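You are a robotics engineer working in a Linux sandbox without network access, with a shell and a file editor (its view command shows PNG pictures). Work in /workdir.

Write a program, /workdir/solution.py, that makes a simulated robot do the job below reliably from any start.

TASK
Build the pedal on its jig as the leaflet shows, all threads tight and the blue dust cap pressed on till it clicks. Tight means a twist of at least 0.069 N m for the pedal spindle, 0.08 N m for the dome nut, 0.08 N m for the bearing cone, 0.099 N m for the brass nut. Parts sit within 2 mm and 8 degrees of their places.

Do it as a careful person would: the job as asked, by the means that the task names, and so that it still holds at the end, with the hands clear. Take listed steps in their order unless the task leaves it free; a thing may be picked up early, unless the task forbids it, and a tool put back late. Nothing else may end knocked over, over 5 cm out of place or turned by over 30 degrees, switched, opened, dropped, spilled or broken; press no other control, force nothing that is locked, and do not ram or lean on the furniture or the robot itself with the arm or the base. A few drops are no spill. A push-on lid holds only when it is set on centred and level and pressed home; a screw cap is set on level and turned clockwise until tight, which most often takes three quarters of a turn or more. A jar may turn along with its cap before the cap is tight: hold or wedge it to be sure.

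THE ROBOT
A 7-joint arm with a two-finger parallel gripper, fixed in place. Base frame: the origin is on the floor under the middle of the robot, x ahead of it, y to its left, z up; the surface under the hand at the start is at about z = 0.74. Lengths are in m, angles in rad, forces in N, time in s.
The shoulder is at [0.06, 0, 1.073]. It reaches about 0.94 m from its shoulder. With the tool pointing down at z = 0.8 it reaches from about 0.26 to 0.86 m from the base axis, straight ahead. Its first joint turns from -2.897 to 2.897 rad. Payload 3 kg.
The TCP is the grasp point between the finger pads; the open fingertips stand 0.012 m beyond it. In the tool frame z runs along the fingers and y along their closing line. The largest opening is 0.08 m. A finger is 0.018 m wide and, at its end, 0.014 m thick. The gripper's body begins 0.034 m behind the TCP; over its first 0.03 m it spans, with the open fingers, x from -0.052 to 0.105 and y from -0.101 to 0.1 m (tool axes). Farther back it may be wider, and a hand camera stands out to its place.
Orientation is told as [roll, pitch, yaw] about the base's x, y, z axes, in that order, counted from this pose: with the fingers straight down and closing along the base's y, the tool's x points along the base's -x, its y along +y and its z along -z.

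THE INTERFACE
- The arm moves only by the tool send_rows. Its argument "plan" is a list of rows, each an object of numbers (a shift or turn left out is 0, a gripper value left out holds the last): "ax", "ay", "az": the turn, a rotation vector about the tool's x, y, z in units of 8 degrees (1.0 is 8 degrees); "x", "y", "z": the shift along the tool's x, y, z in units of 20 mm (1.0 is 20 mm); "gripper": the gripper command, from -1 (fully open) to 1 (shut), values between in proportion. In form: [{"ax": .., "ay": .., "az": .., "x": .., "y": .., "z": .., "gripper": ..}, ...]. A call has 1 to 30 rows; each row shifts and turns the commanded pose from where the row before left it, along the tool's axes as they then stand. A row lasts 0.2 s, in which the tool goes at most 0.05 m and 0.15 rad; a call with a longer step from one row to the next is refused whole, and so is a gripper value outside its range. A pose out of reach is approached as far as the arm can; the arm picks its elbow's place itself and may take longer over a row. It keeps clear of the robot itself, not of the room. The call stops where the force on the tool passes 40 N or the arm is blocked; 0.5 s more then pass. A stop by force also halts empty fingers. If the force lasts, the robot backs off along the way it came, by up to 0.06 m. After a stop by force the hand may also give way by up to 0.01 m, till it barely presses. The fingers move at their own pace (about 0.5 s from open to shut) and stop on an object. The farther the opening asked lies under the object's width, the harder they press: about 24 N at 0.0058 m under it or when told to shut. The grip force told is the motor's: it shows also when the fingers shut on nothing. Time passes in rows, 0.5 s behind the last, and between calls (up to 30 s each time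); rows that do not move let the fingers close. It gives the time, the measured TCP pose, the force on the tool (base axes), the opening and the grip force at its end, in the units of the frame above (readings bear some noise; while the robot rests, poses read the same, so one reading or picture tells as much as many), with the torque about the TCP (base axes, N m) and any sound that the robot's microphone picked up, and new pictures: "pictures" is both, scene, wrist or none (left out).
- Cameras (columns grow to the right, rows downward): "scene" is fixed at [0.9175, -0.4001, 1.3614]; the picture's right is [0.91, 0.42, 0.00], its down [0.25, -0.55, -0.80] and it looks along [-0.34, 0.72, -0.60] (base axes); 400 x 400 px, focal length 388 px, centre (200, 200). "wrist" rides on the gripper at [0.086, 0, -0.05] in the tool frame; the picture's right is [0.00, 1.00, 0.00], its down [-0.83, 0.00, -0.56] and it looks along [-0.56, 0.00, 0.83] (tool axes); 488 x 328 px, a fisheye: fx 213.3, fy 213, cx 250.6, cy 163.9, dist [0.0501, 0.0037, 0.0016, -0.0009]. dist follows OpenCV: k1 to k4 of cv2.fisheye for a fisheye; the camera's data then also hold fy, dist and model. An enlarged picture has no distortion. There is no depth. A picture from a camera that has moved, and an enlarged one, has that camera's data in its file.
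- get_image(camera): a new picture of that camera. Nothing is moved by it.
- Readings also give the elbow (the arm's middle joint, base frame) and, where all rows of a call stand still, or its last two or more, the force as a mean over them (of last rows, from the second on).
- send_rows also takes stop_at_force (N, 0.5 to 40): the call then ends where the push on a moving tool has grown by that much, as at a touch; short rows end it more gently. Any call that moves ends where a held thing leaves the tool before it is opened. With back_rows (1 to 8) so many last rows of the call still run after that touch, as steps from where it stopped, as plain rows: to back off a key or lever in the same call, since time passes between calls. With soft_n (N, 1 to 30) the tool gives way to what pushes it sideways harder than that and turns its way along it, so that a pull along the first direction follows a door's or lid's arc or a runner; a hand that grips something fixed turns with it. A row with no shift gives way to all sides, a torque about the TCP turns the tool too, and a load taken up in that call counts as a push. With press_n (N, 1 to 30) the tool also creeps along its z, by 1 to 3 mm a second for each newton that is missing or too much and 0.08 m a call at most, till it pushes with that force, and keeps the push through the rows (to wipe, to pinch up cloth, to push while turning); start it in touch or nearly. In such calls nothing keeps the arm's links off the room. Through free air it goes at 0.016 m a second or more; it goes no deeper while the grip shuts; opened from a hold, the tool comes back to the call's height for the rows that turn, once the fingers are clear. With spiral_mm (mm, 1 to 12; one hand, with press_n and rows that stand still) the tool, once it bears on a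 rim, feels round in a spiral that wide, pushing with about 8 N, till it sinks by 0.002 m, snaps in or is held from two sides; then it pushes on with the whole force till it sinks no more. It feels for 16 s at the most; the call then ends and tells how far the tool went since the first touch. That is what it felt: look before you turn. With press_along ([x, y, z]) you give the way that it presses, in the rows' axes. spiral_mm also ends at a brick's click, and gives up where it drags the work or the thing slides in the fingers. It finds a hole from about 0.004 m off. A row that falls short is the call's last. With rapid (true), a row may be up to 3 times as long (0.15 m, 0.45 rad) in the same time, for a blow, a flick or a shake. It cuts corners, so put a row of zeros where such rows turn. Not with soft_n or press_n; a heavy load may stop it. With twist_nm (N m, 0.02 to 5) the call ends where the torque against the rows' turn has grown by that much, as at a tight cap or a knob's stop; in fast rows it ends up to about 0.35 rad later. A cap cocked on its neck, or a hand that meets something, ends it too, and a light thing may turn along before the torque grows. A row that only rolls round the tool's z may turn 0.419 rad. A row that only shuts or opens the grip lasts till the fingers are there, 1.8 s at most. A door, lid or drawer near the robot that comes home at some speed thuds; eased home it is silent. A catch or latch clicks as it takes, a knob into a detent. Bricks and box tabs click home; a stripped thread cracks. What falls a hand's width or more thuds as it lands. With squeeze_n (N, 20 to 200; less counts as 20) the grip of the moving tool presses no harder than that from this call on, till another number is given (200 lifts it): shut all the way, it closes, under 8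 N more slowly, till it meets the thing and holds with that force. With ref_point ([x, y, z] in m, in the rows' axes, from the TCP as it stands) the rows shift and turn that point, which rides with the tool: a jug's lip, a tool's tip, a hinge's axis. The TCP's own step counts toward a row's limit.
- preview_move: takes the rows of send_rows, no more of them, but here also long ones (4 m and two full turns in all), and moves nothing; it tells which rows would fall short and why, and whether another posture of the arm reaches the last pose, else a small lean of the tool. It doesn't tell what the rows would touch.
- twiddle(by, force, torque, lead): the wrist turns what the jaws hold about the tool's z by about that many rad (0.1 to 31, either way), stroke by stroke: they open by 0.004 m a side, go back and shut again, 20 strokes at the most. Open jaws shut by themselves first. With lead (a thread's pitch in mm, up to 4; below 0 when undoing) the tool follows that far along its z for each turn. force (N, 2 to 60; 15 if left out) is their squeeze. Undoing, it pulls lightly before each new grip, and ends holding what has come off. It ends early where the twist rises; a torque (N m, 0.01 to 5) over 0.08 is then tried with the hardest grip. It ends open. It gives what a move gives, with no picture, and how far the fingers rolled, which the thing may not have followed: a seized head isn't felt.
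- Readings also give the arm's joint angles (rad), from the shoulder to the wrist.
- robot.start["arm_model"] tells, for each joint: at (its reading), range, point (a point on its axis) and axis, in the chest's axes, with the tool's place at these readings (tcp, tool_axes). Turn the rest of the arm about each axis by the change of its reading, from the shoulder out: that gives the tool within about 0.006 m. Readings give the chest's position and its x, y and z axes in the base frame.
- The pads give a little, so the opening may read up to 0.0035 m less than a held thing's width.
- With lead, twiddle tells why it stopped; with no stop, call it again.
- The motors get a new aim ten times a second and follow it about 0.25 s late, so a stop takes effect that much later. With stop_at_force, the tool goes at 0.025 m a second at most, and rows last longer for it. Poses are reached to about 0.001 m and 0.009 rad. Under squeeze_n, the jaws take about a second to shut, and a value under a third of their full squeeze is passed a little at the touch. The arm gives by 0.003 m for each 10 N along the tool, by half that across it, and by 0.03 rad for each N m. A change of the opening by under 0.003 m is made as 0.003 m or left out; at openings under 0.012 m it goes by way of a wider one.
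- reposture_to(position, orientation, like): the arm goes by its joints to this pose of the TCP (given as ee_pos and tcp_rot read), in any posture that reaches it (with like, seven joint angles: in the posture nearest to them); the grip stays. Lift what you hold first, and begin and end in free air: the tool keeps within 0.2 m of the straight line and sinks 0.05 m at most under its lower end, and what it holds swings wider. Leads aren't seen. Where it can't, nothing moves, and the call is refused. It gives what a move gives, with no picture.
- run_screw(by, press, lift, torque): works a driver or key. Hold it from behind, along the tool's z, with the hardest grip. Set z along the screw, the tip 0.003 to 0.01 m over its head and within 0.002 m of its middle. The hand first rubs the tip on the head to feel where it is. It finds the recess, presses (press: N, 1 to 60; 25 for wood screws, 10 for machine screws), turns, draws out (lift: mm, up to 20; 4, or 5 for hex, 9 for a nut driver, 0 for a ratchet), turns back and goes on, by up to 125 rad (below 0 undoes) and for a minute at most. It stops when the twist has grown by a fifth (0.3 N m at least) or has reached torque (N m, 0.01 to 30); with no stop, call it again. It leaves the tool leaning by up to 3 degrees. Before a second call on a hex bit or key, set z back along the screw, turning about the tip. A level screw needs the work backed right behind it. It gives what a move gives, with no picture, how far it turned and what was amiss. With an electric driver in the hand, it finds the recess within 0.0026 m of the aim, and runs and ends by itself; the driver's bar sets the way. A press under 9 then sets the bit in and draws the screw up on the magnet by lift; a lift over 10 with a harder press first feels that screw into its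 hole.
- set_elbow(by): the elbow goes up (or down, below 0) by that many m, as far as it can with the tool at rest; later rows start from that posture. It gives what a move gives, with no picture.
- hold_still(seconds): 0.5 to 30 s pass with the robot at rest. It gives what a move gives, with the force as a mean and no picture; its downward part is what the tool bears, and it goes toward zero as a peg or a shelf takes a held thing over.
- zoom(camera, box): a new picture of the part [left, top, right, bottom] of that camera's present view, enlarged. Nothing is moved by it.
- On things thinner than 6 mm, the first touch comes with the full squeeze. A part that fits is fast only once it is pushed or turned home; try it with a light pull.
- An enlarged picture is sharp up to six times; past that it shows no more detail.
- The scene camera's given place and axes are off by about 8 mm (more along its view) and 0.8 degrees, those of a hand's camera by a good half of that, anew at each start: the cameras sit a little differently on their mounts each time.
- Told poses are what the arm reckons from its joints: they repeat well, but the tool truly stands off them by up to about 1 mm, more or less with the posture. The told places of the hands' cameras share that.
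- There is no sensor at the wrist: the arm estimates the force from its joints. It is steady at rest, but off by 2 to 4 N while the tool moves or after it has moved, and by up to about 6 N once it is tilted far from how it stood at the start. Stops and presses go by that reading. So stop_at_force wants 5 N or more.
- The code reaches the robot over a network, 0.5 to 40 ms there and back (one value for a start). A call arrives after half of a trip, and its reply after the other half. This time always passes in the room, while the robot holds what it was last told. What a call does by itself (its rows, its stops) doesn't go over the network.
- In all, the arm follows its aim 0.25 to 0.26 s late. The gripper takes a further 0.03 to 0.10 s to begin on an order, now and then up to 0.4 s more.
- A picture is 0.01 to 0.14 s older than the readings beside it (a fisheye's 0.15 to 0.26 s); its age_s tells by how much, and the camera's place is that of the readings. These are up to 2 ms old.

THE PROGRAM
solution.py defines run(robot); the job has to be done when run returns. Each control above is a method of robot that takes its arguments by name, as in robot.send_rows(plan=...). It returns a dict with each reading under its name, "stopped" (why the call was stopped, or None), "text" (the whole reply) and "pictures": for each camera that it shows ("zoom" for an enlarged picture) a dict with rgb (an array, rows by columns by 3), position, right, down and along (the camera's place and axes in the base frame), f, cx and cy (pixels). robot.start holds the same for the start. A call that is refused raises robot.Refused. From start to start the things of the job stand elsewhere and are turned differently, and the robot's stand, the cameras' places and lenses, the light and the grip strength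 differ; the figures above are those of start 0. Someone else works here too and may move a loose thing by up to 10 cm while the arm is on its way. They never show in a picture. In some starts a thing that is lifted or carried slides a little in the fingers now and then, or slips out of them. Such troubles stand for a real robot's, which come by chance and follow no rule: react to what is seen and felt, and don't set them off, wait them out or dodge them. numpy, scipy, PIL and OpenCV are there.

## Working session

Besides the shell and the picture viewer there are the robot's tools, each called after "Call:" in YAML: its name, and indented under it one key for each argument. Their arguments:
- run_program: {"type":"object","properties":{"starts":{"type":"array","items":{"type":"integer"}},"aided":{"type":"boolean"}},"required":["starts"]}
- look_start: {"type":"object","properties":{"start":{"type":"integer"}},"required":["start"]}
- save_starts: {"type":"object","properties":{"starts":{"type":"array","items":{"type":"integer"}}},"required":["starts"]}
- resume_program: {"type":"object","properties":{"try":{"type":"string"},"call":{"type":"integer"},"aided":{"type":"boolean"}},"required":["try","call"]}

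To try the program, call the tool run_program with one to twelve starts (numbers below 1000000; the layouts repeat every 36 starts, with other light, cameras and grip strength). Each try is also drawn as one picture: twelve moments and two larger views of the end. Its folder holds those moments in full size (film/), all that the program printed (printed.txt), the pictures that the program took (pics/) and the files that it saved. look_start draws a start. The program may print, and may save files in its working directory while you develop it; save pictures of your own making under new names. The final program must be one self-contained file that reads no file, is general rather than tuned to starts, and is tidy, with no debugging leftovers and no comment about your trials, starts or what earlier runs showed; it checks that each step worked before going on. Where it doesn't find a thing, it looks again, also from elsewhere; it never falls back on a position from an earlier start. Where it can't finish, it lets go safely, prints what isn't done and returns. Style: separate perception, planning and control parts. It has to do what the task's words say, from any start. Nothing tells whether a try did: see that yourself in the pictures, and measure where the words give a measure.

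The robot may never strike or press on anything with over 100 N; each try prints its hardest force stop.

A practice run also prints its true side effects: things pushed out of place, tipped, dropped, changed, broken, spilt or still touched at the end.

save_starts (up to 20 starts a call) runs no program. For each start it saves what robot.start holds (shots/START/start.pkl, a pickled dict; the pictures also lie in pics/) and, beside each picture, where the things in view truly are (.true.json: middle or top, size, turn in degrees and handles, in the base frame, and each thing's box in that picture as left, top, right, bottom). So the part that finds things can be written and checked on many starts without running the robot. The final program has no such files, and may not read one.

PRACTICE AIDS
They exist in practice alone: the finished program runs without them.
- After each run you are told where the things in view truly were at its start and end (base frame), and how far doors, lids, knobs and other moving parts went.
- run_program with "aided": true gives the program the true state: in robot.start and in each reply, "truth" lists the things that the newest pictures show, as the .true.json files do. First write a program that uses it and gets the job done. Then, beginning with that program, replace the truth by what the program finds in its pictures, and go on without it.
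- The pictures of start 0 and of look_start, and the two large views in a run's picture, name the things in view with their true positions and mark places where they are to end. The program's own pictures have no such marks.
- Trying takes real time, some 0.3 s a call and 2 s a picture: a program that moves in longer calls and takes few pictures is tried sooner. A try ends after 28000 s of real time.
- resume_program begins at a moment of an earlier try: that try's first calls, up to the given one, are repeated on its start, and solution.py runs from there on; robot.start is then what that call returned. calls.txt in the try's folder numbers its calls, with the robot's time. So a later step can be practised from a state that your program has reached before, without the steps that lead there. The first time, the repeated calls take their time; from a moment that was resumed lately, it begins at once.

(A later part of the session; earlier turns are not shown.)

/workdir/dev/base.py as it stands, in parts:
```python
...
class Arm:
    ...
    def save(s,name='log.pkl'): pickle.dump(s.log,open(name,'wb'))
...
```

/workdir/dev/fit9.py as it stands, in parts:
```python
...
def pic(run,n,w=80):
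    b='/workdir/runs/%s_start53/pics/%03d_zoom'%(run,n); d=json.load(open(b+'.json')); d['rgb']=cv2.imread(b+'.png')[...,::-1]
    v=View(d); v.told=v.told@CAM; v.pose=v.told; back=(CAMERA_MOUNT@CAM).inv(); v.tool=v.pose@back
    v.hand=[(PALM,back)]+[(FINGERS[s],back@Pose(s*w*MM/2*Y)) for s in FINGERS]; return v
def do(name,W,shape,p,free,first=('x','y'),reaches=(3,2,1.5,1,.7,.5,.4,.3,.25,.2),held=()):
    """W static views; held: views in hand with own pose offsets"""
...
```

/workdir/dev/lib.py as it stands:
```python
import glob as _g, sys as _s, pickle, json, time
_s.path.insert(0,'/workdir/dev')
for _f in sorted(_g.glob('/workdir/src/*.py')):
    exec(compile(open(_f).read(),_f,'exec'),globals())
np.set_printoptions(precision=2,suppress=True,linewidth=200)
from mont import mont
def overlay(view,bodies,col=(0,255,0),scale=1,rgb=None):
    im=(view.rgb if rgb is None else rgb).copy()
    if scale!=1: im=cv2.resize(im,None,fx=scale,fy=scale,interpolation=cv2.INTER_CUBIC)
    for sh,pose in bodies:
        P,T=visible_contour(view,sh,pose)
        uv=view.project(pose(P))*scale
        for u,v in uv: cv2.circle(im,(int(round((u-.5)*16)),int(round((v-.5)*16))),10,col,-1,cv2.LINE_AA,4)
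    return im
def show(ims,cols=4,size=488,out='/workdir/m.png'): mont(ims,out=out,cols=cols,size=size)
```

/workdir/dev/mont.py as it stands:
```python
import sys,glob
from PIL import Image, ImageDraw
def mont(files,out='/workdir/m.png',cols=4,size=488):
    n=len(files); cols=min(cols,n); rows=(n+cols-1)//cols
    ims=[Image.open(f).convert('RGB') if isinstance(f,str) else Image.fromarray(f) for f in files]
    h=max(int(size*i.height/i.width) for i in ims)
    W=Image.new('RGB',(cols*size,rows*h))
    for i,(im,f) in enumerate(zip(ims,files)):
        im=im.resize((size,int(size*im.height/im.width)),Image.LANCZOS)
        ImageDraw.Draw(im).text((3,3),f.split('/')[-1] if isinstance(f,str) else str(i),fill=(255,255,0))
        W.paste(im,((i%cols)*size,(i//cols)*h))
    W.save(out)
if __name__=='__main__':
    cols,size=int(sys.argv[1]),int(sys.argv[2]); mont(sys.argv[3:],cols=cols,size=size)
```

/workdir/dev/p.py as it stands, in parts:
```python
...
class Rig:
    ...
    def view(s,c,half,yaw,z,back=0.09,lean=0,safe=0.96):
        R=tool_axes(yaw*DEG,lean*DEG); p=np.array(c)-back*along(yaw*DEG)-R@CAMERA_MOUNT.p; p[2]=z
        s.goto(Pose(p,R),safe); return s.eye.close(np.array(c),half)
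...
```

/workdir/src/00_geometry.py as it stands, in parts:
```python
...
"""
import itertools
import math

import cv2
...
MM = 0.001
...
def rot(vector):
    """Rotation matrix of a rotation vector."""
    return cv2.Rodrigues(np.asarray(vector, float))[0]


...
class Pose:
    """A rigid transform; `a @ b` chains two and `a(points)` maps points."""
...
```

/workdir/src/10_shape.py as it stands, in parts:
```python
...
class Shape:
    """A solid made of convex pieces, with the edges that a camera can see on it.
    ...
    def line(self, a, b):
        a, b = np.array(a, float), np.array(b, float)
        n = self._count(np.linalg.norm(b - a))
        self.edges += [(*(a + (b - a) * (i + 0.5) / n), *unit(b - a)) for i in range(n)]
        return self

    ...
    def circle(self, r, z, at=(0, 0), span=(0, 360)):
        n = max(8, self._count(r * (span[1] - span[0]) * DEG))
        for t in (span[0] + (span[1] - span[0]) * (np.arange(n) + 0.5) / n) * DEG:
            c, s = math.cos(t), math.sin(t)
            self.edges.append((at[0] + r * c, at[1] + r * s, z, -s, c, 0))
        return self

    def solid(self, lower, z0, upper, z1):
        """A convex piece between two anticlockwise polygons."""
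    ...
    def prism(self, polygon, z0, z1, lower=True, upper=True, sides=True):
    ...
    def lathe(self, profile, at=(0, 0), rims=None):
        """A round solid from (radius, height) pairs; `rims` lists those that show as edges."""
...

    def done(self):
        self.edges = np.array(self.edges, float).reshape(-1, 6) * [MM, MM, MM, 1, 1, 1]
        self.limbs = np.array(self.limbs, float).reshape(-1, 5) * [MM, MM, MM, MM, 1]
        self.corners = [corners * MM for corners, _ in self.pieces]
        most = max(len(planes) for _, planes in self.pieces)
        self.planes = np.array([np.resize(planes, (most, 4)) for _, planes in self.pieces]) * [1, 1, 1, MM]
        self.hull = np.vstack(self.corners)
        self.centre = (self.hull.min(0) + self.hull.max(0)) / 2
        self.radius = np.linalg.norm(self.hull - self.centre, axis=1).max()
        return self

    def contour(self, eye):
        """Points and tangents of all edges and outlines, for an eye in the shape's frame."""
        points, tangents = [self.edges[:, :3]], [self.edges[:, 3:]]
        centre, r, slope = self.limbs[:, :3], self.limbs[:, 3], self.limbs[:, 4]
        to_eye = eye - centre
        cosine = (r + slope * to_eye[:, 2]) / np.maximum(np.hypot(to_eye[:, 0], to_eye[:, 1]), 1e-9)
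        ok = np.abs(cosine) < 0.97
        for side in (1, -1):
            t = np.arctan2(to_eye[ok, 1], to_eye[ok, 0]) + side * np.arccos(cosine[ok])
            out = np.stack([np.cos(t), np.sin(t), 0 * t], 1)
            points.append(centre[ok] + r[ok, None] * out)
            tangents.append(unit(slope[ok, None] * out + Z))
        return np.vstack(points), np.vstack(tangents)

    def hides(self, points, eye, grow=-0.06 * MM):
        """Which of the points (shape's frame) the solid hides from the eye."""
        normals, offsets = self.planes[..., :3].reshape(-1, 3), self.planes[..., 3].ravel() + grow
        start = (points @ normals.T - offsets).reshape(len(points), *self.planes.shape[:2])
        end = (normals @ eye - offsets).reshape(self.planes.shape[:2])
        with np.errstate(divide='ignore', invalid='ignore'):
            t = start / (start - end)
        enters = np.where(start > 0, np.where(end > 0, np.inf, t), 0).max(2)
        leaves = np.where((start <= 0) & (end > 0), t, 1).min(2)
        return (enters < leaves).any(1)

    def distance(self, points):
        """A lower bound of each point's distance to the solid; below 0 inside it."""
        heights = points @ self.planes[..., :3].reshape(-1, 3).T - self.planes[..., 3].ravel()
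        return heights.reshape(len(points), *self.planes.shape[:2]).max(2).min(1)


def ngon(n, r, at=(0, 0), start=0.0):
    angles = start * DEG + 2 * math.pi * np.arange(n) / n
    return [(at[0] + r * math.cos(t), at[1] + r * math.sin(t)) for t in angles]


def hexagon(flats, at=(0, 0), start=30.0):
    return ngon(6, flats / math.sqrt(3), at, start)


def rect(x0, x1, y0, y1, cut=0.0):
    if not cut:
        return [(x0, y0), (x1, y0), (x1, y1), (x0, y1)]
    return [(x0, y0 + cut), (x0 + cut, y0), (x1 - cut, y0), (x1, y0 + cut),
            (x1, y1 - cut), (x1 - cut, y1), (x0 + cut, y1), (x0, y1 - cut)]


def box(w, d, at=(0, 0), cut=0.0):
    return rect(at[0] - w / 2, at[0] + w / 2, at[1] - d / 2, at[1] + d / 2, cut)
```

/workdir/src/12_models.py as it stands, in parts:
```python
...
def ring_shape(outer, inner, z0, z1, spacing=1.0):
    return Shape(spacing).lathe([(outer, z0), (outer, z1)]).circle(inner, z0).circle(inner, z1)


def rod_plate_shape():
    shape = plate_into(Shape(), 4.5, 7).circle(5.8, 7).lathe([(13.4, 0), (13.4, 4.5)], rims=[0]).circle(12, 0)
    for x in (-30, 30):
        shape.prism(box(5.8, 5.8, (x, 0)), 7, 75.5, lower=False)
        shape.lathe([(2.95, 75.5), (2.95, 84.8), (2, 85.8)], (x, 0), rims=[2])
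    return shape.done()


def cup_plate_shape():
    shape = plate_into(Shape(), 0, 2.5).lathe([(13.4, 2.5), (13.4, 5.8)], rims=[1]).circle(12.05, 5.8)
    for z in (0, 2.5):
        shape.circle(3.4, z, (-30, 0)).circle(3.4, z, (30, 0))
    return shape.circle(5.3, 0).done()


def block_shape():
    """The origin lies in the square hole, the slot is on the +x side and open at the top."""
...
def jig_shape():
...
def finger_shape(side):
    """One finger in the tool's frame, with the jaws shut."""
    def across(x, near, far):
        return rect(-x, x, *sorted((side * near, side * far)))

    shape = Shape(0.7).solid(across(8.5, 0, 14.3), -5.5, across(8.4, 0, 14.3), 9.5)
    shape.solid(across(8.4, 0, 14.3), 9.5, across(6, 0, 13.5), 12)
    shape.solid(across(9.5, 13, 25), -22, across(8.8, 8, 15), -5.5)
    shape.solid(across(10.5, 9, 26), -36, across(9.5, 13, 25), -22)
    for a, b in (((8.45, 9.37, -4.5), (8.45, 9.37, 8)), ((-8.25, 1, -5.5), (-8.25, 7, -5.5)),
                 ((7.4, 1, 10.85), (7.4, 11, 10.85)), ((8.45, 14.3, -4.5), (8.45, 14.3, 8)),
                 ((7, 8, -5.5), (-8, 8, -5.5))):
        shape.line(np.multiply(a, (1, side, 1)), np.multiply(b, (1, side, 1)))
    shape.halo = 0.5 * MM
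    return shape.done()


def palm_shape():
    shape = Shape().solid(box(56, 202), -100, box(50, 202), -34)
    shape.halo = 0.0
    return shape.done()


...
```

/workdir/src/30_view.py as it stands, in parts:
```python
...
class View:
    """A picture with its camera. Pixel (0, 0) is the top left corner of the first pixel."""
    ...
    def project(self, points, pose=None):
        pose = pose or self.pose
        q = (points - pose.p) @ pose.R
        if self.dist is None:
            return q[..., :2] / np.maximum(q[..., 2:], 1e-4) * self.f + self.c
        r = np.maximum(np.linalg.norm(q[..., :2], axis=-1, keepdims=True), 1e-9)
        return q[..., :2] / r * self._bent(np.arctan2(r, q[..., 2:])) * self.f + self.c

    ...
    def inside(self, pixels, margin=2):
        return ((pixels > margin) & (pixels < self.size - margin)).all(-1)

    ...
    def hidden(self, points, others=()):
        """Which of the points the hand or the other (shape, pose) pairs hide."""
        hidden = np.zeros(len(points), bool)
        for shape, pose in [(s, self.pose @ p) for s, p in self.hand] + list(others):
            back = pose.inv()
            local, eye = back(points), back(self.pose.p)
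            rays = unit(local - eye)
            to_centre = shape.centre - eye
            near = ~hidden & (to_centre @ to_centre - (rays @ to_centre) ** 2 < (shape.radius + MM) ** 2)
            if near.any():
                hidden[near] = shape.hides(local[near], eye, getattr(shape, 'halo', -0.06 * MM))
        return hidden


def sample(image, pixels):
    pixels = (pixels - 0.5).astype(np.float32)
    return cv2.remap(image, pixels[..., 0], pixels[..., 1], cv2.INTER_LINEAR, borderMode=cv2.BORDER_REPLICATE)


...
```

View /workdir/m.png

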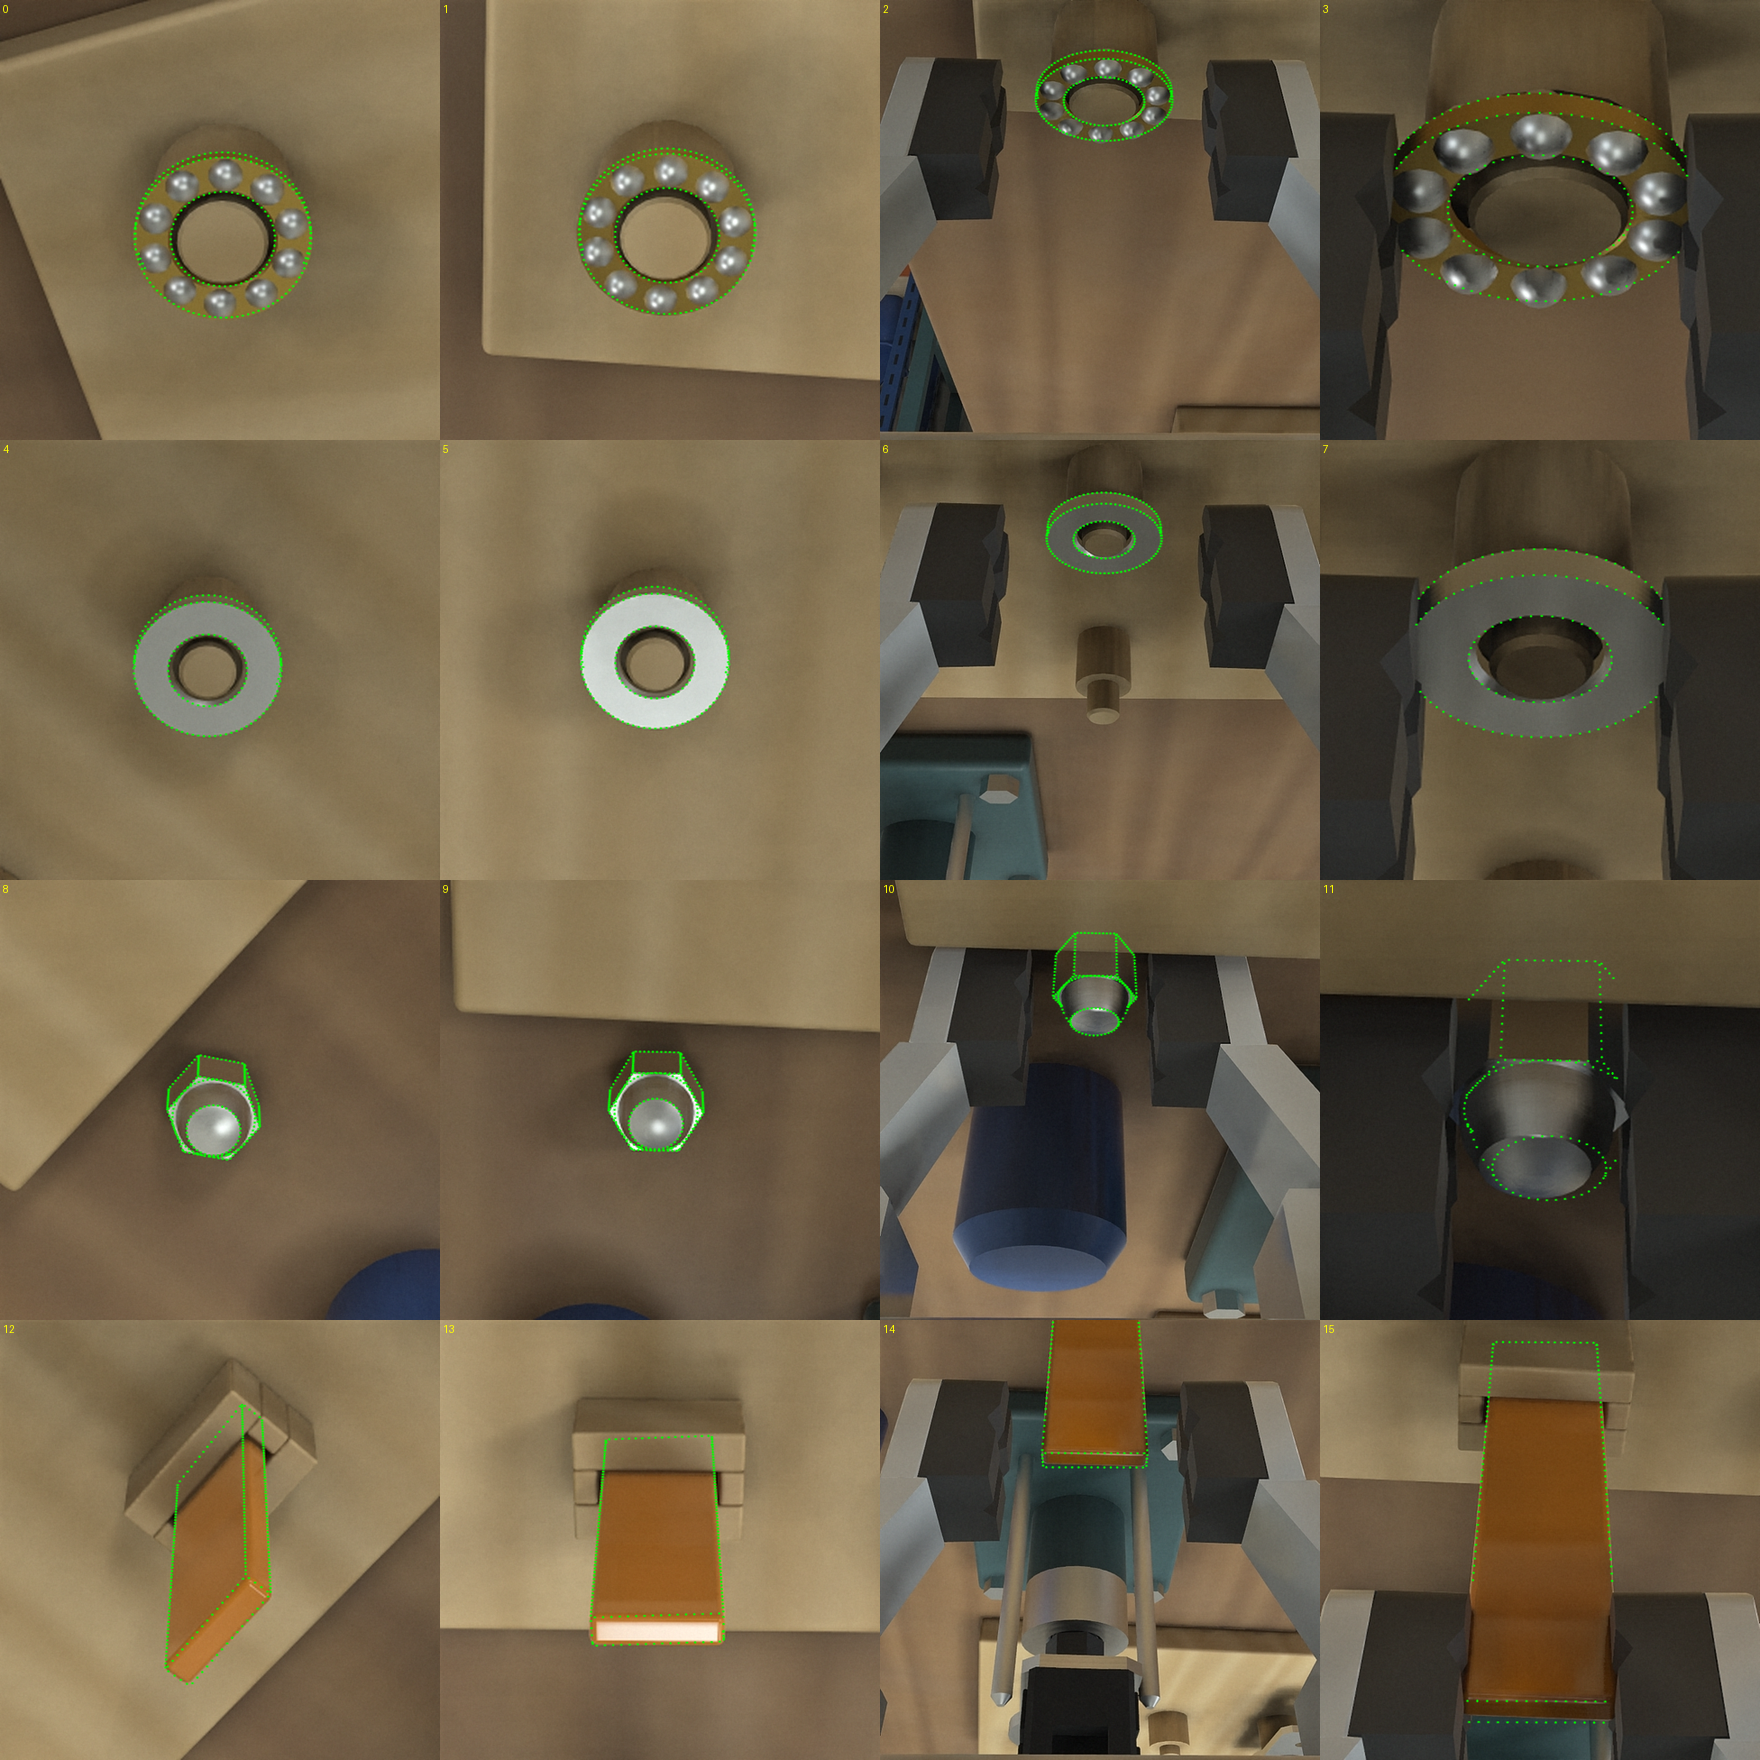

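```bash
cd /workdir/dev; cat > fit10.py <<'E'
from fit9 import *
ims=[]
def dome(p): return Shape(.6).prism(hexagon(p['af']),0,p['h1']).lathe([(p['r0'],p['h1']),(p['r1'],p['h1']+2.2),(p['r2'],p['h2'])],rims=(0,2))
ims+=do('dome',[pic('020',568),pic('020',572),pic('020',577,23)],dome,dict(x=817,y=240,z=750,a=30,af=11,h1=8,r0=5.4,r1=4.7,r2=3.5,h2=12),'a af h1 r0 r1 r2 h2',first=('x','y','a'),held=[pic('020',580,11)])
def barrel(p): return Shape(1).lathe([(p['ro'],0),(p['ro'],p['h'])]).circle(p['ri'],p['h'])
ims+=do('barrel',[pic('016',179),pic('016',183),pic('016',188,29)],barrel,dict(x=471,y=467,z=750,ro=8.4,ri=6.2,h=70),'ro ri h',held=[pic('016',191,16.5)])
show(ims,4,440)
E
python3 fit10.py; ls ../runs/021_start53 ../runs/021_start53/film
```

```text
dome x=817.10 y=240.15 a=29.75 af=11.06 h1=7.94 r0=5.59 r1=4.65 r2=3.59 h2=11.90 | [ 0.01 -0.22  0.14  0.   -0.02 -0.01 -0.01  0.15 -0.   -0.01  0.34  0.04  0.01 -0.04  0.  ]
../runs/021_start53:
calls.txt
film
film.png
log.txt
o001_cage.png
o002_pre.png
o003_cage_hand.png
o004_cage_hand.png
o005_cage_hand.png
o006_cagecheck.png
o007_cone.png
o008_pre.png
o009_cone_hand.png
o010_cone_hand.png
o011_cone_hand.png
o012_low.png
o013_n.png
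o014_n.png
o015_n.png
o016_n.png
o017_n.png
o018_n.png
o019_n.png
o020_n.png
o021_washer.png
o022_pre.png
o023_washer_hand.png
o024_washer_hand.png
o025_washer_hand.png
o026_washercheck.png
o027_brass_nut.png
o028_pre.png
o029_brass_nut_hand.png
o030_brass_nut_hand.png
o031_brass_nut_hand.png
o032_low.png
o033_n.png
o034_n.png
o035_n.png
o036_nuts.png
pics
printed.txt
solution.py

../runs/021_start53/film:
00_622s.png
01_655s.png
02_730s.png
03_770s.png
04_857s.png
05_914s.png
06_968s.png
07_1019s.png
08_1130s.png
09_1190s.png
10_1308s.png
11_1308s.pngTraceback (most recent call last):
  File "/workdir/dev/fit10.py", line 6, in <module>
    ims+=do('barrel',[pic('016',179),pic('016',183),pic('016',188,29)],barrel,dict(x=471,y=467,z=750,ro=8.4,ri=6.2,h=70),'ro ri h',held=[pic('016',191,16.5)])
         ~~^^^^^^^^^^^^^^^^^^^^^^^^^^^^^^^^^^^^^^^^^^^^^^^^^^^^^^^^^^^^^^^^^^^^^^^^^^^^^^^^^^^^^^^^^^^^^^^^^^^^^^^^^^^^^^^^^^^^^^^^^^^^^^^^^^^^^^^^^^^^^^^^^^^
  File "/workdir/dev/fit9.py", line 15, in do
    p=gfit(it,p,list(first),reaches=reaches[:4],verbose=False)
  File "/workdir/dev/dimfit.py", line 30, in gfit
    r=res(par); w0=np.concatenate([m[3] for m in meas if m is not None]); J=[]
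  File "/workdir/dev/dimfit.py", line 29, in res
    return np.concatenate(out)
           ~~~~~~~~~~~~~~^^^^^
ValueError: need at least one array to concatenate
```

View /workdir/m.png

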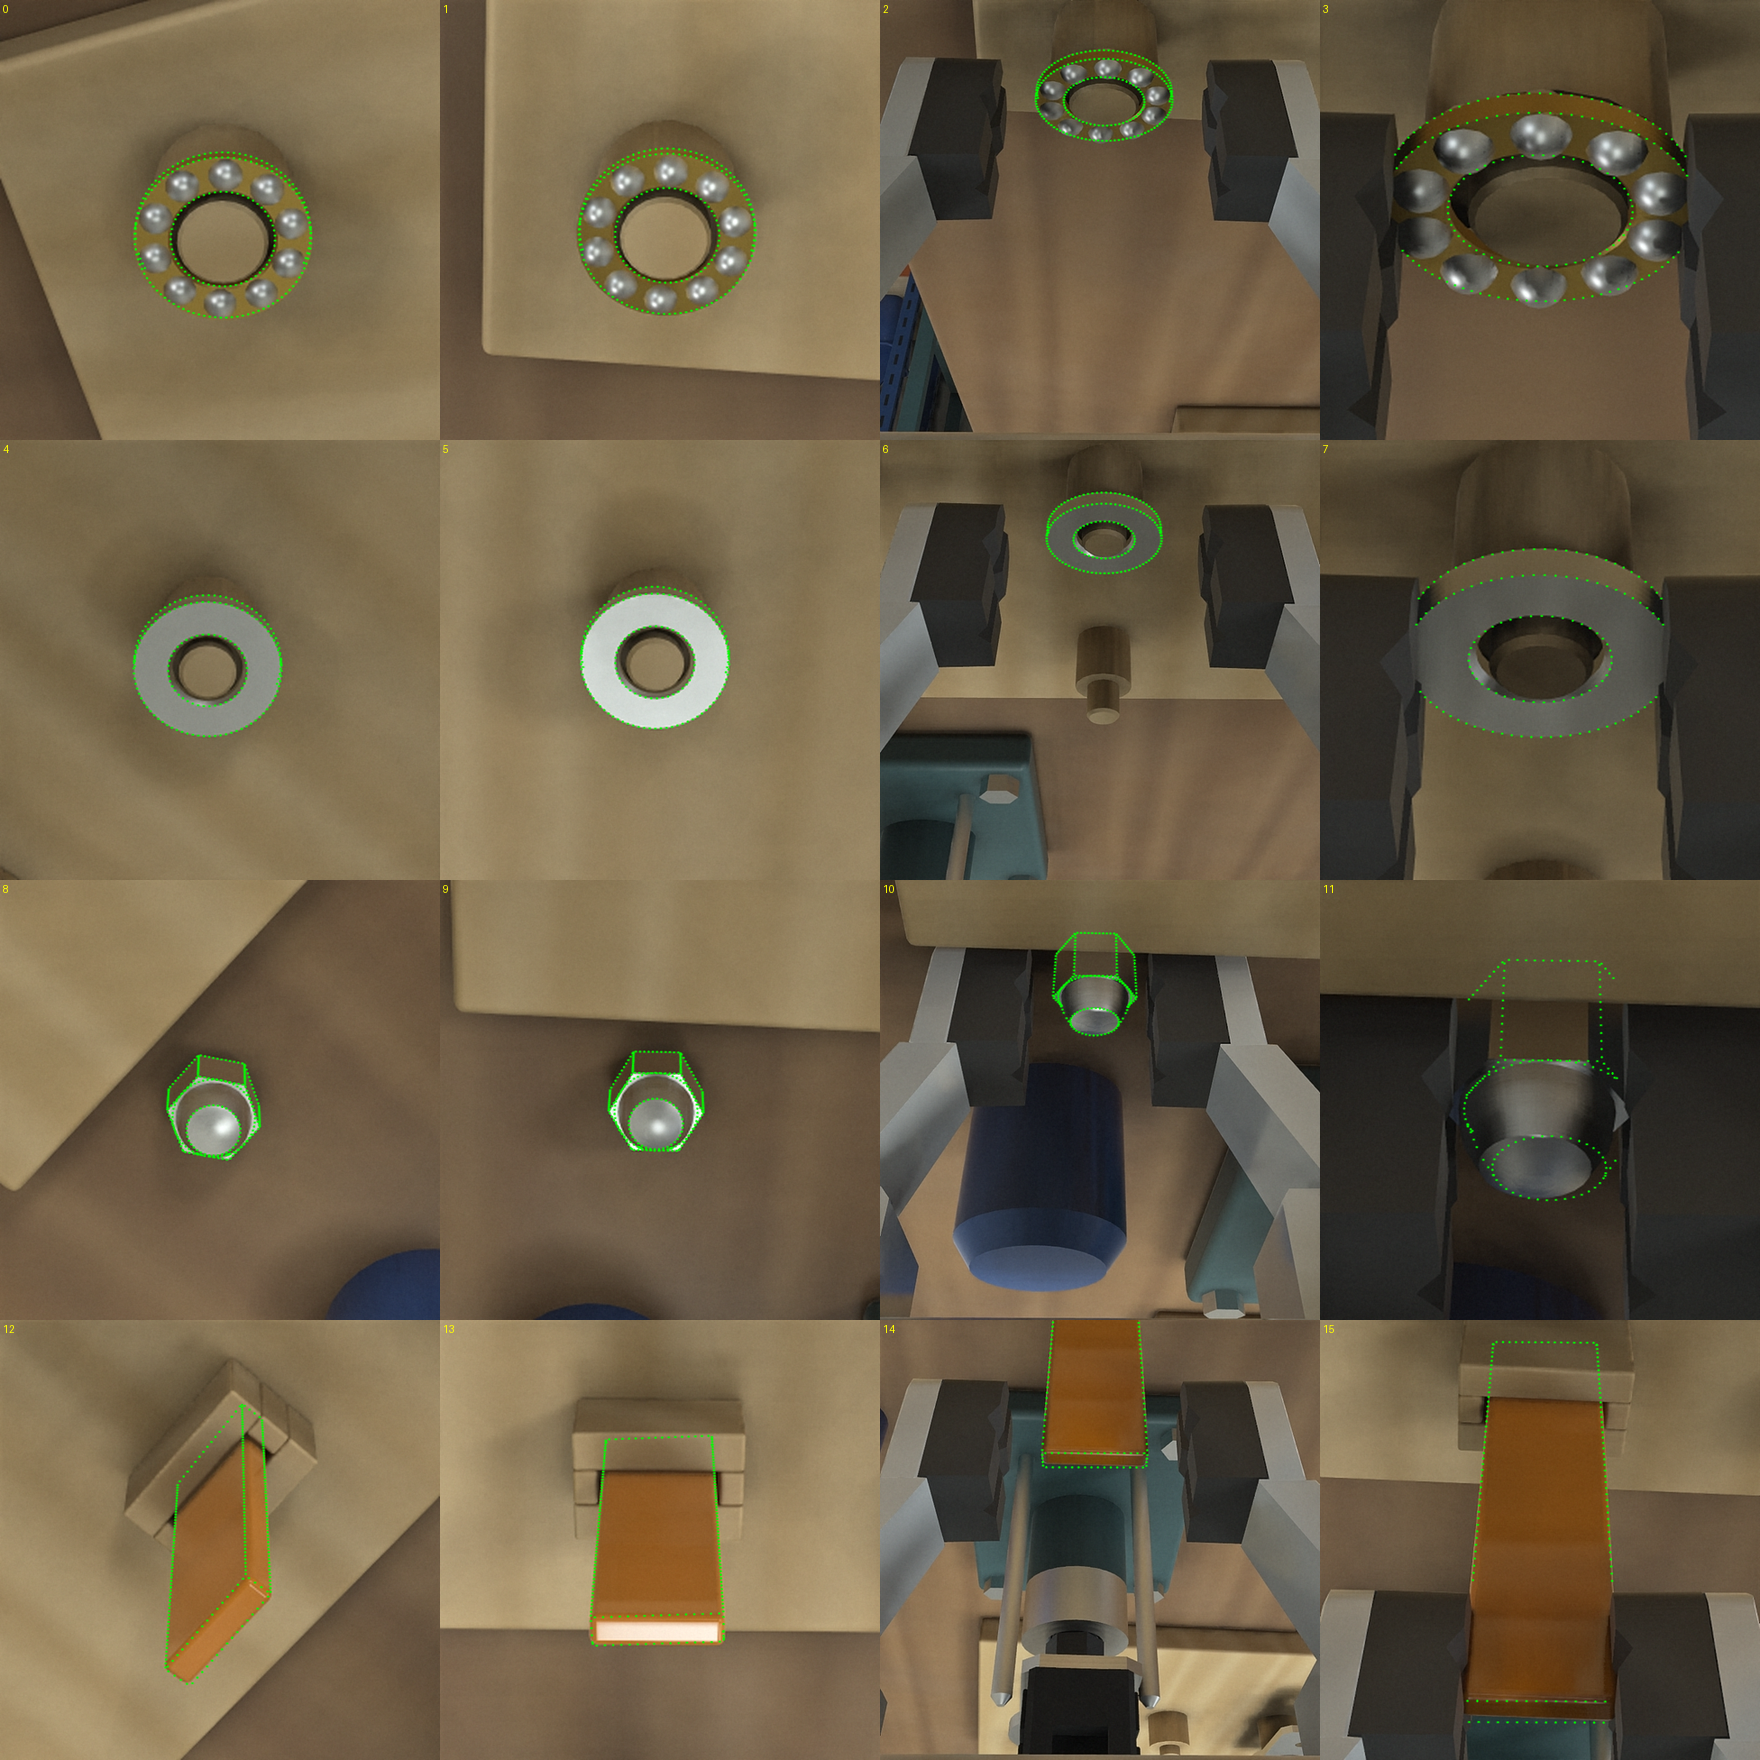

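```bash
cd /workdir/dev; sed -i "s/pic('016',179),pic('016',183),pic('016',188,29)/pic('016',217),pic('016',221),pic('016',226,29)/; s/pic('016',191,16.5)/pic('016',230,16.5)/" fit10.py; python3 fit10.py; python3 - <<'E'
import sys; sys.path.insert(0,'/workdir/dev')
from mont import mont
from PIL import Image
im=Image.open('/workdir/m.png'); im.crop((0,440,1760,880)).save('/workdir/m.png')
E
```

```text
dome x=817.10 y=240.15 a=29.75 af=11.06 h1=7.94 r0=5.59 r1=4.65 r2=3.59 h2=11.90 | [ 0.01 -0.22  0.14  0.   -0.02 -0.01 -0.01  0.15 -0.   -0.01  0.34  0.04  0.01 -0.04  0.  ]
barrel x=470.52 y=466.82 ro=8.55 ri=7.00 h=69.89 | [-0.03  0.05 -0.05  0.03 -0.01 -0.01  0.02 -0.03  0.04 -0.08 -0.04  0.06 -0.04  0.01 -0.  ]
```

View /workdir/m.png

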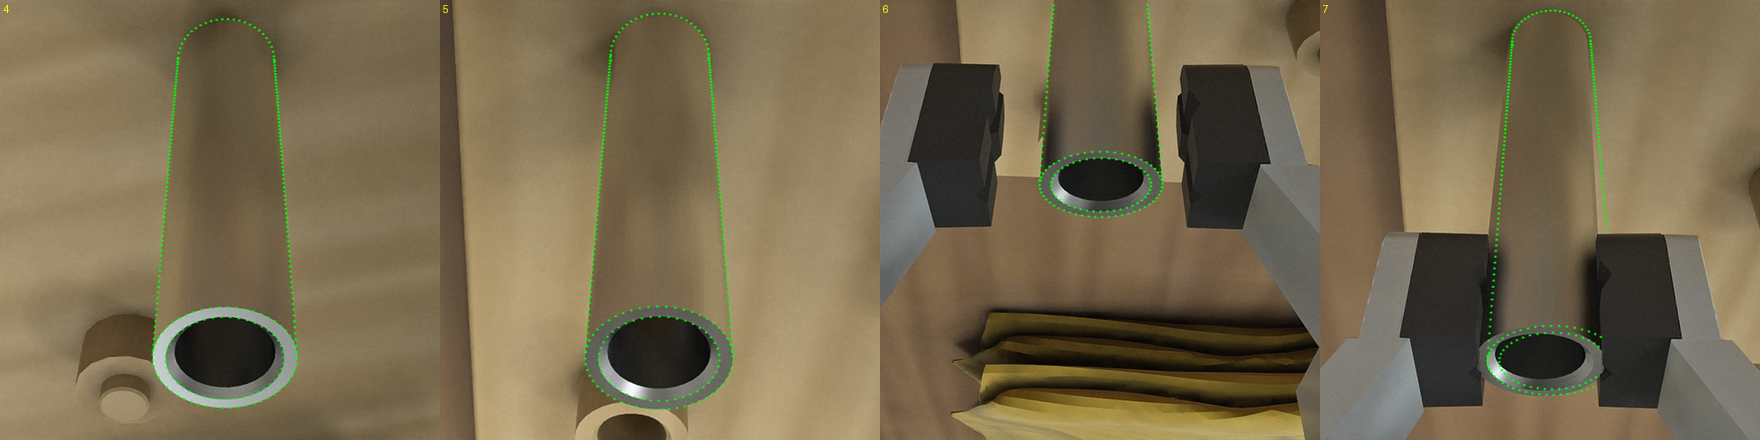

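```bash
cd /workdir
cat > /tmp/a.py <<'E'
exec(open('/workdir/dev/lib.py').read())
S=[pickle.load(open(f'/workdir/shots/{i}/start.pkl','rb')) for i in range(20)]
def chroma(rgb):
    log=np.log(cv2.GaussianBlur(rgb.astype(np.float32),(0,0),0.7)+6); return log.mean(2),log[...,0]-log[...,1],log[...,2]-log[...,1]
def rough(view,level):
    xs=np.arange(-1.0,1.0,0.004); grid=np.stack([*np.meshgrid(xs,xs),np.full((len(xs),)*2,level+0.012)],-1)
    px=view.project(grid); ok=view.inside(px)&((grid-view.pose.p)@view.pose.R[:,2]>0.05)
    L,u,v=[sample(c,px) for c in chroma(view.rgb)]
    teal=((u<-0.12)&(abs(v)<0.3)&(v<-0.6*u+0.05)&ok).astype(np.float32); wood=((u>0.05)&(v<-0.17)&(u-v>0.33)&ok).astype(np.float32)
    f=lambda a,r:cv2.blur(a,(r,r))
    sc=f(teal,21)*((f(wood,61)*61**2-f(wood,35)*35**2)/(61**2-35**2))**2*(np.hypot(grid[...,0],grid[...,1])<0.95)
    out=[]
    for k in range(2):
        i=np.unravel_index(sc.argmax(),sc.shape); out.append((grid[i][:2],round(float(sc[i]),3))); sc[np.linalg.norm(grid-grid[i],axis=2)<0.12]=0
    return out
for i,s in enumerate(S):
    print(i,rough(View(s['pictures']['scene']),0.74),rough(View(s['pictures']['wrist']),0.74))
E
sed -i 's/precision=2/precision=3/' dev/lib.py; python3 /tmp/a.py | sed 's/array//g'
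```

```text
0 [(([0.668, 0.248]), 0.432), (([ 0.8  , -0.076]), 0.025)] [(([0.636, 0.28 ]), 0.397), (([ 0.624, -0.14 ]), 0.011)]
1 [(([0.652, 0.332]), 0.526), (([0.836, 0.448]), 0.085)] [(([0.64, 0.34]), 0.573), (([0.832, 0.432]), 0.031)]
2 [(([0.628, 0.332]), 0.537), (([0.812, 0.48 ]), 0.091)] [(([0.64 , 0.352]), 0.646), (([0.36 , 0.268]), 0.047)]
3 [(([0.616, 0.5  ]), 0.64), (([0.456, 0.336]), 0.035)] [(([0.628, 0.496]), 0.629), (([0.396, 0.356]), 0.071)]
4 [(([0.624, 0.368]), 0.485), (([0.88 , 0.356]), 0.045)] [(([0.604, 0.388]), 0.438), (([0.3  , 0.352]), 0.033)]
5 [(([0.624, 0.432]), 0.574), (([0.42 , 0.296]), 0.084)] [(([0.64, 0.42]), 0.555), (([0.272, 0.428]), 0.07)]
6 [(([0.632, 0.268]), 0.494), (([0.824, 0.364]), 0.072)] [(([0.64, 0.28]), 0.495), (([0.276, 0.28 ]), 0.062)]
7 [(([0.528, 0.248]), 0.445), (([0.52 , 0.076]), 0.018)] [(([0.544, 0.224]), 0.045), (([ 0.324, -0.344]), 0.0)]
8 [(([0.728, 0.272]), 0.484), (([ 0.948, -0.036]), 0.062)] [(([0.712, 0.28 ]), 0.59), (([0.9  , 0.304]), 0.019)]
9 [(([0.552, 0.344]), 0.633), (([0.308, 0.24 ]), 0.089)] [(([0.572, 0.356]), 0.607), (([ 0.684, -0.4  ]), 0.003)]
10 [(([0.624, 0.388]), 0.575), (([0.932, 0.176]), 0.047)] [(([0.6 , 0.38]), 0.663), (([0.528, 0.144]), 0.019)]
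11 [(([0.6 , 0.32]), 0.595), (([0.872, 0.376]), 0.016)] [(([0.596, 0.312]), 0.593), (([0.856, 0.404]), 0.052)]
12 [(([0.636, 0.176]), 0.482), (([0.9  , 0.184]), 0.081)] [(([0.628, 0.208]), 0.506), (([0.9  , 0.176]), 0.031)]
13 [(([0.588, 0.408]), 0.48), (([0.092, 0.568]), 0.055)] [(([0.56, 0.42]), 0.538), (([0.808, 0.428]), 0.019)]
14 [(([0.648, 0.284]), 0.572), (([0.08 , 0.504]), 0.043)] [(([0.644, 0.272]), 0.667), (([0.904, 0.288]), 0.028)]
15 [(([0.68 , 0.376]), 0.464), (([0.832, 0.016]), 0.042)] [(([0.672, 0.376]), 0.451), (([ 0.716, -0.272]), 0.002)]
16 [(([0.692, 0.22 ]), 0.539), (([0.9  , 0.304]), 0.046)] [(([0.672, 0.232]), 0.463), (([0.312, 0.248]), 0.051)]
17 [(([0.588, 0.328]), 0.437), (([0.828, 0.4  ]), 0.064)] [(([0.56 , 0.344]), 0.426), (([0.832, 0.12 ]), 0.023)]
18 [(([ 0.664, -0.212]), 0.607), (([ 0.88 , -0.324]), 0.068)] [(([ 0.656, -0.204]), 0.642), (([ 0.856, -0.368]), 0.07)]
19 [(([0.56, 0.36]), 0.423), (([-0.06,  0.6 ]), 0.063)] [(([0.552, 0.356]), 0.329), (([0.864, 0.34 ]), 0.03)]
```

```bash
cd /workdir; python3 - <<'E'
import re
p='/workdir/src/10_shape.py'; s=open(p).read()
s=s.replace('''        self.radius = np.linalg.norm(self.hull - self.centre, axis=1).max()
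        return self
''','''        self.radius = np.linalg.norm(self.hull - self.centre, axis=1).max()
        self.halo = halo * MM
        return self

    @functools.cached_property
    def skin(self):
        """Points spread over the solid's surface."""
        gap = max(2.5 * MM, self.radius / 25)
        points = []
        for corners in self.corners:
            lower, upper = np.split(corners, 2)
            rings = [lower + t * (upper - lower) for t in steps(np.abs(upper - lower).max(), gap)]
            middle = upper.mean(0)
            rings += [middle + t * (upper - middle) for t in steps(np.abs(upper - middle).max(), 1.6 * gap)]
            for ring in rings:
                points += [a + np.outer(steps(np.linalg.norm(b - a), gap)[1:], b - a)
                           for a, b in zip(ring, np.roll(ring, -1, 0))]
        points = np.vstack(points)
        return points[np.unique(np.round(points / (0.6 * gap)), axis=0, return_index=True)[1]]

    @functools.cached_property
    def core(self):
        """Points spread evenly through the solid."""
        points = np.random.default_rng(0).uniform(self.hull.min(0), self.hull.max(0), (1500, 3))
        return points[self.distance(points) < 0][:60]
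''')
s=s.replace("    def done(self):\n",'''    def done(self, halo=-0.06):
        """Ends the building. The solid hides what lies within `halo` of it."""
''')
s=s.replace("def hides(self, points, eye, grow=-0.06 * MM):","def hides(self, points, eye):").replace("self.planes[..., 3].ravel() + grow","self.planes[..., 3].ravel() + self.halo")
s=s.replace('''def ngon(n, r''','''def steps(length, gap):
    """Even shares from 0 to 1 of a length, at most `gap` apart."""
    return np.linspace(0, 1, 1 + max(1, math.ceil(length / gap - 1e-9)))


def ngon(n, r''')
open(p,'w').write(s)
p='/workdir/src/00_geometry.py'; s=open(p).read()
s=s.replace("import itertools\nimport math\n","import functools\nimport itertools\nimport math\nfrom dataclasses import dataclass\n")
open(p,'w').write(s)
p='/workdir/src/30_view.py'; s=open(p).read()
s=s.replace("shape.hides(local[near], eye, getattr(shape, 'halo', -0.06 * MM))","shape.hides(local[near], eye)")
open(p,'w').write(s)
p='/workdir/src/12_models.py'; s=open(p).read()
s=s[:s.index("def palm_shape")].replace("    shape.halo = 0.5 * MM\n    return shape.done()","    return shape.done(halo=0.5)")
s+='''def hand_shape():
    """The hand without its fingers, in the tool's frame: palm, cable box, camera, boom and wrist."""
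    shape = Shape().solid(box(56, 202), -100, box(52, 202), -34)
    shape.prism(rect(-52, -26, -24, 24), -97, -47)
    shape.solid(rect(74, 118, -22, 22), -63, rect(96, 104, -22, 22), -40)
    shape.solid(rect(84, 98, -22, 22), -87, rect(74, 118, -22, 22), -63)
    shape.prism(rect(26, 98, -14, 14), -112, -80)
    shape.prism(rect(-46, 46, -92, 46, cut=20), -145, -100)
    return shape.prism(ngon(8, 52), -270, -145).done()


def board_shape(pegs, holders=()):
    """A parts board. Each peg is its place and the radius and top of each of its steps."""
    shape = Shape(3.0).prism(box(174, 234), 0, 10, lower=False, sides=False)
    for at, *profile in pegs:
        for (r, top), foot in zip(profile, [10] + [top for _, top in profile]):
            shape.lathe([(r, foot), (r, top)], at, rims=[1])
    for at in holders:
        shape.prism(box(15, 24, at), 10, 24, lower=False)
    return shape.done()


def leaflet_shape():
    """The leaflet on its stand; the origin is the middle of its lower edge and it leans toward +y."""
    shape = Shape(8.0).solid(rect(-210, 210, 0, 160), 0, rect(-210, 210, 135, 137), 265)
    corners = [(-210, 0, 0), (210, 0, 0), (210, 135, 265), (-210, 135, 265)]
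    for a, b in zip(corners, corners[1:] + corners[:1]):
        shape.line(a, b)
    return shape.done()


def spindle_shape():
    profile = [(7, 0), (7, 12), (7.5, 12), (7.5, 19.7), (12.9, 19.7), (12.9, 21.2), (9.9, 21.2), (9.9, 25.4),
               (8.9, 26.4), (6, 26.4), (6, 29.8), (5.4, 30.6), (5.4, 105.1), (3.85, 106.7), (3.85, 127.3),
               (3.05, 128.9)]
    return Shape().lathe(profile, rims=[4, 5, 7, 8, 12, 15]).done()


def barrel_shape():
    shape = Shape().lathe([(8.5, 1.1), (8.5, 68.9)], rims=[]).circle(6, 1).circle(6, 69)
    for z in (0, 70):
        shape.solid(ngon(3, 0.1), z - 0.01, ngon(3, 0.1), z + 0.01).circle(8.5, z).circle(7, z)
    return shape.done()


def cage_shape():
    shape = ring_shape(10.8, 6.4, 1.25, 2.8)
    for at in ngon(3, 8.5):
        shape.solid(ngon(4, 0.5, at), 0, ngon(4, 0.5, at), 4)
    return shape.done()


SHAPES = {
    'spindle': spindle_shape(),
    'seal': ring_shape(14.1, 10.1, 0, 4.5).done(),
    'cage': cage_shape(),
    'rod plate': rod_plate_shape(),
    'barrel': barrel_shape(),
    'block': block_shape(),
    'reflector': Shape().prism(box(3.7, 15.6), 0, 57.9).done(),
    'cup plate': cup_plate_shape(),
    'dome nut': Shape(0.7).prism(hexagon(11), 0, 8).circle(3.05, 0).lathe(
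        [(5.45, 8), (4.65, 10.2), (3.55, 12)], rims=[0, 2]).done(),
    'cone': Shape(1.0).lathe([(7, 0), (9.75, 2), (9.75, 4.5)]).prism(hexagon(15), 4.5, 12)
                      .circle(4.1, 12).circle(4.1, 0).done(),
    'washer': ring_shape(9, 4.8, 0, 2).done(),
    'brass nut': Shape(1.0).prism(hexagon(13), 0, 7).circle(4.1, 7).circle(4.1, 0).done(),
    'cap': Shape().lathe([(15.5, 0), (15.5, 24.1), (12, 28.1)]).circle(13.4, 0).done(),
}
JIG = jig_shape()
LEAFLET = leaflet_shape()
STEEL_BOARD = board_shape([((-60, -94), (12, 24), (9, 28)), ((0, -94), (9, 22), (5.2, 25)),
                           ((60, -94), (9, 22), (5.2, 25)), ((0, -42), (9, 24), (4.5, 28)),
                           ((0, 17), (9, 22), (4.5, 28)), ((39, 83), (5, 30)), ((-46, 81), (12, 31))])
RUBBER_BOARD = board_shape([((0, -40), (7.5, 22), (3.4, 24)), ((-58, -40), (5.3, 20), (3.3, 30)),
                            ((58, -40), (5.3, 20), (3.3, 26)), ((58, 20), (12.5, 13)),
                            ((-30, -93), (2.4, 16)), ((30, -93), (2.4, 16)), ((-48, 84), (2.8, 25)),
                            ((38, 83), (2.8, 25))], holders=[(-58, 21), (0, 21)])
FINGERS = {side: finger_shape(side) for side in (1, -1)}
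PALM = Shape().solid(box(56, 202), -100, box(50, 202), -34).done(halo=0)
HAND = hand_shape()
CAMERA_MOUNT = Pose(np.array([87.55, 0.61, -51.0]) * MM, rot([-0.46816, -0.46731, 1.51953]))

'''
open(p,'w').write(s)
E
cat > /tmp/a.py <<'E'
exec(open('/workdir/dev/lib.py').read())
for n,s in list(SHAPES.items())+[('jig',JIG),('leaf',LEAFLET),('sb',STEEL_BOARD),('rb',RUBBER_BOARD)]:
    t=time.time(); print(n,len(s.skin),len(s.core),s.planes.shape,len(s.edges),'%.3f'%(time.time()-t))
E
python3 /tmp/a.py
```

```text
spindle 1463 60 (11, 14, 4) 223 0.016
seal 181 60 (1, 14, 4) 306 0.002
cage 124 60 (4, 14, 4) 216 0.002
rod plate 1830 60 (9, 14, 4) 876 0.012
barrel 735 60 (3, 14, 4) 180 0.005
block 1349 60 (1, 10, 4) 469 0.003
reflector 457 60 (1, 6, 4) 212 0.002
cup plate 992 60 (3, 14, 4) 513 0.004
dome nut 155 60 (3, 14, 4) 289 0.003
cone 313 60 (3, 14, 4) 374 0.003
washer 85 60 (1, 14, 4) 174 0.001
brass nut 109 60 (1, 8, 4) 190 0.001
cap 710 60 (2, 14, 4) 236 0.004
jig 2415 60 (11, 14, 4) 172 0.015
leaf 2645 60 (1, 6, 4) 180 0.004
sb 1844 60 (13, 14, 4) 470 0.013
rb 1653 60 (14, 14, 4) 484 0.012
```

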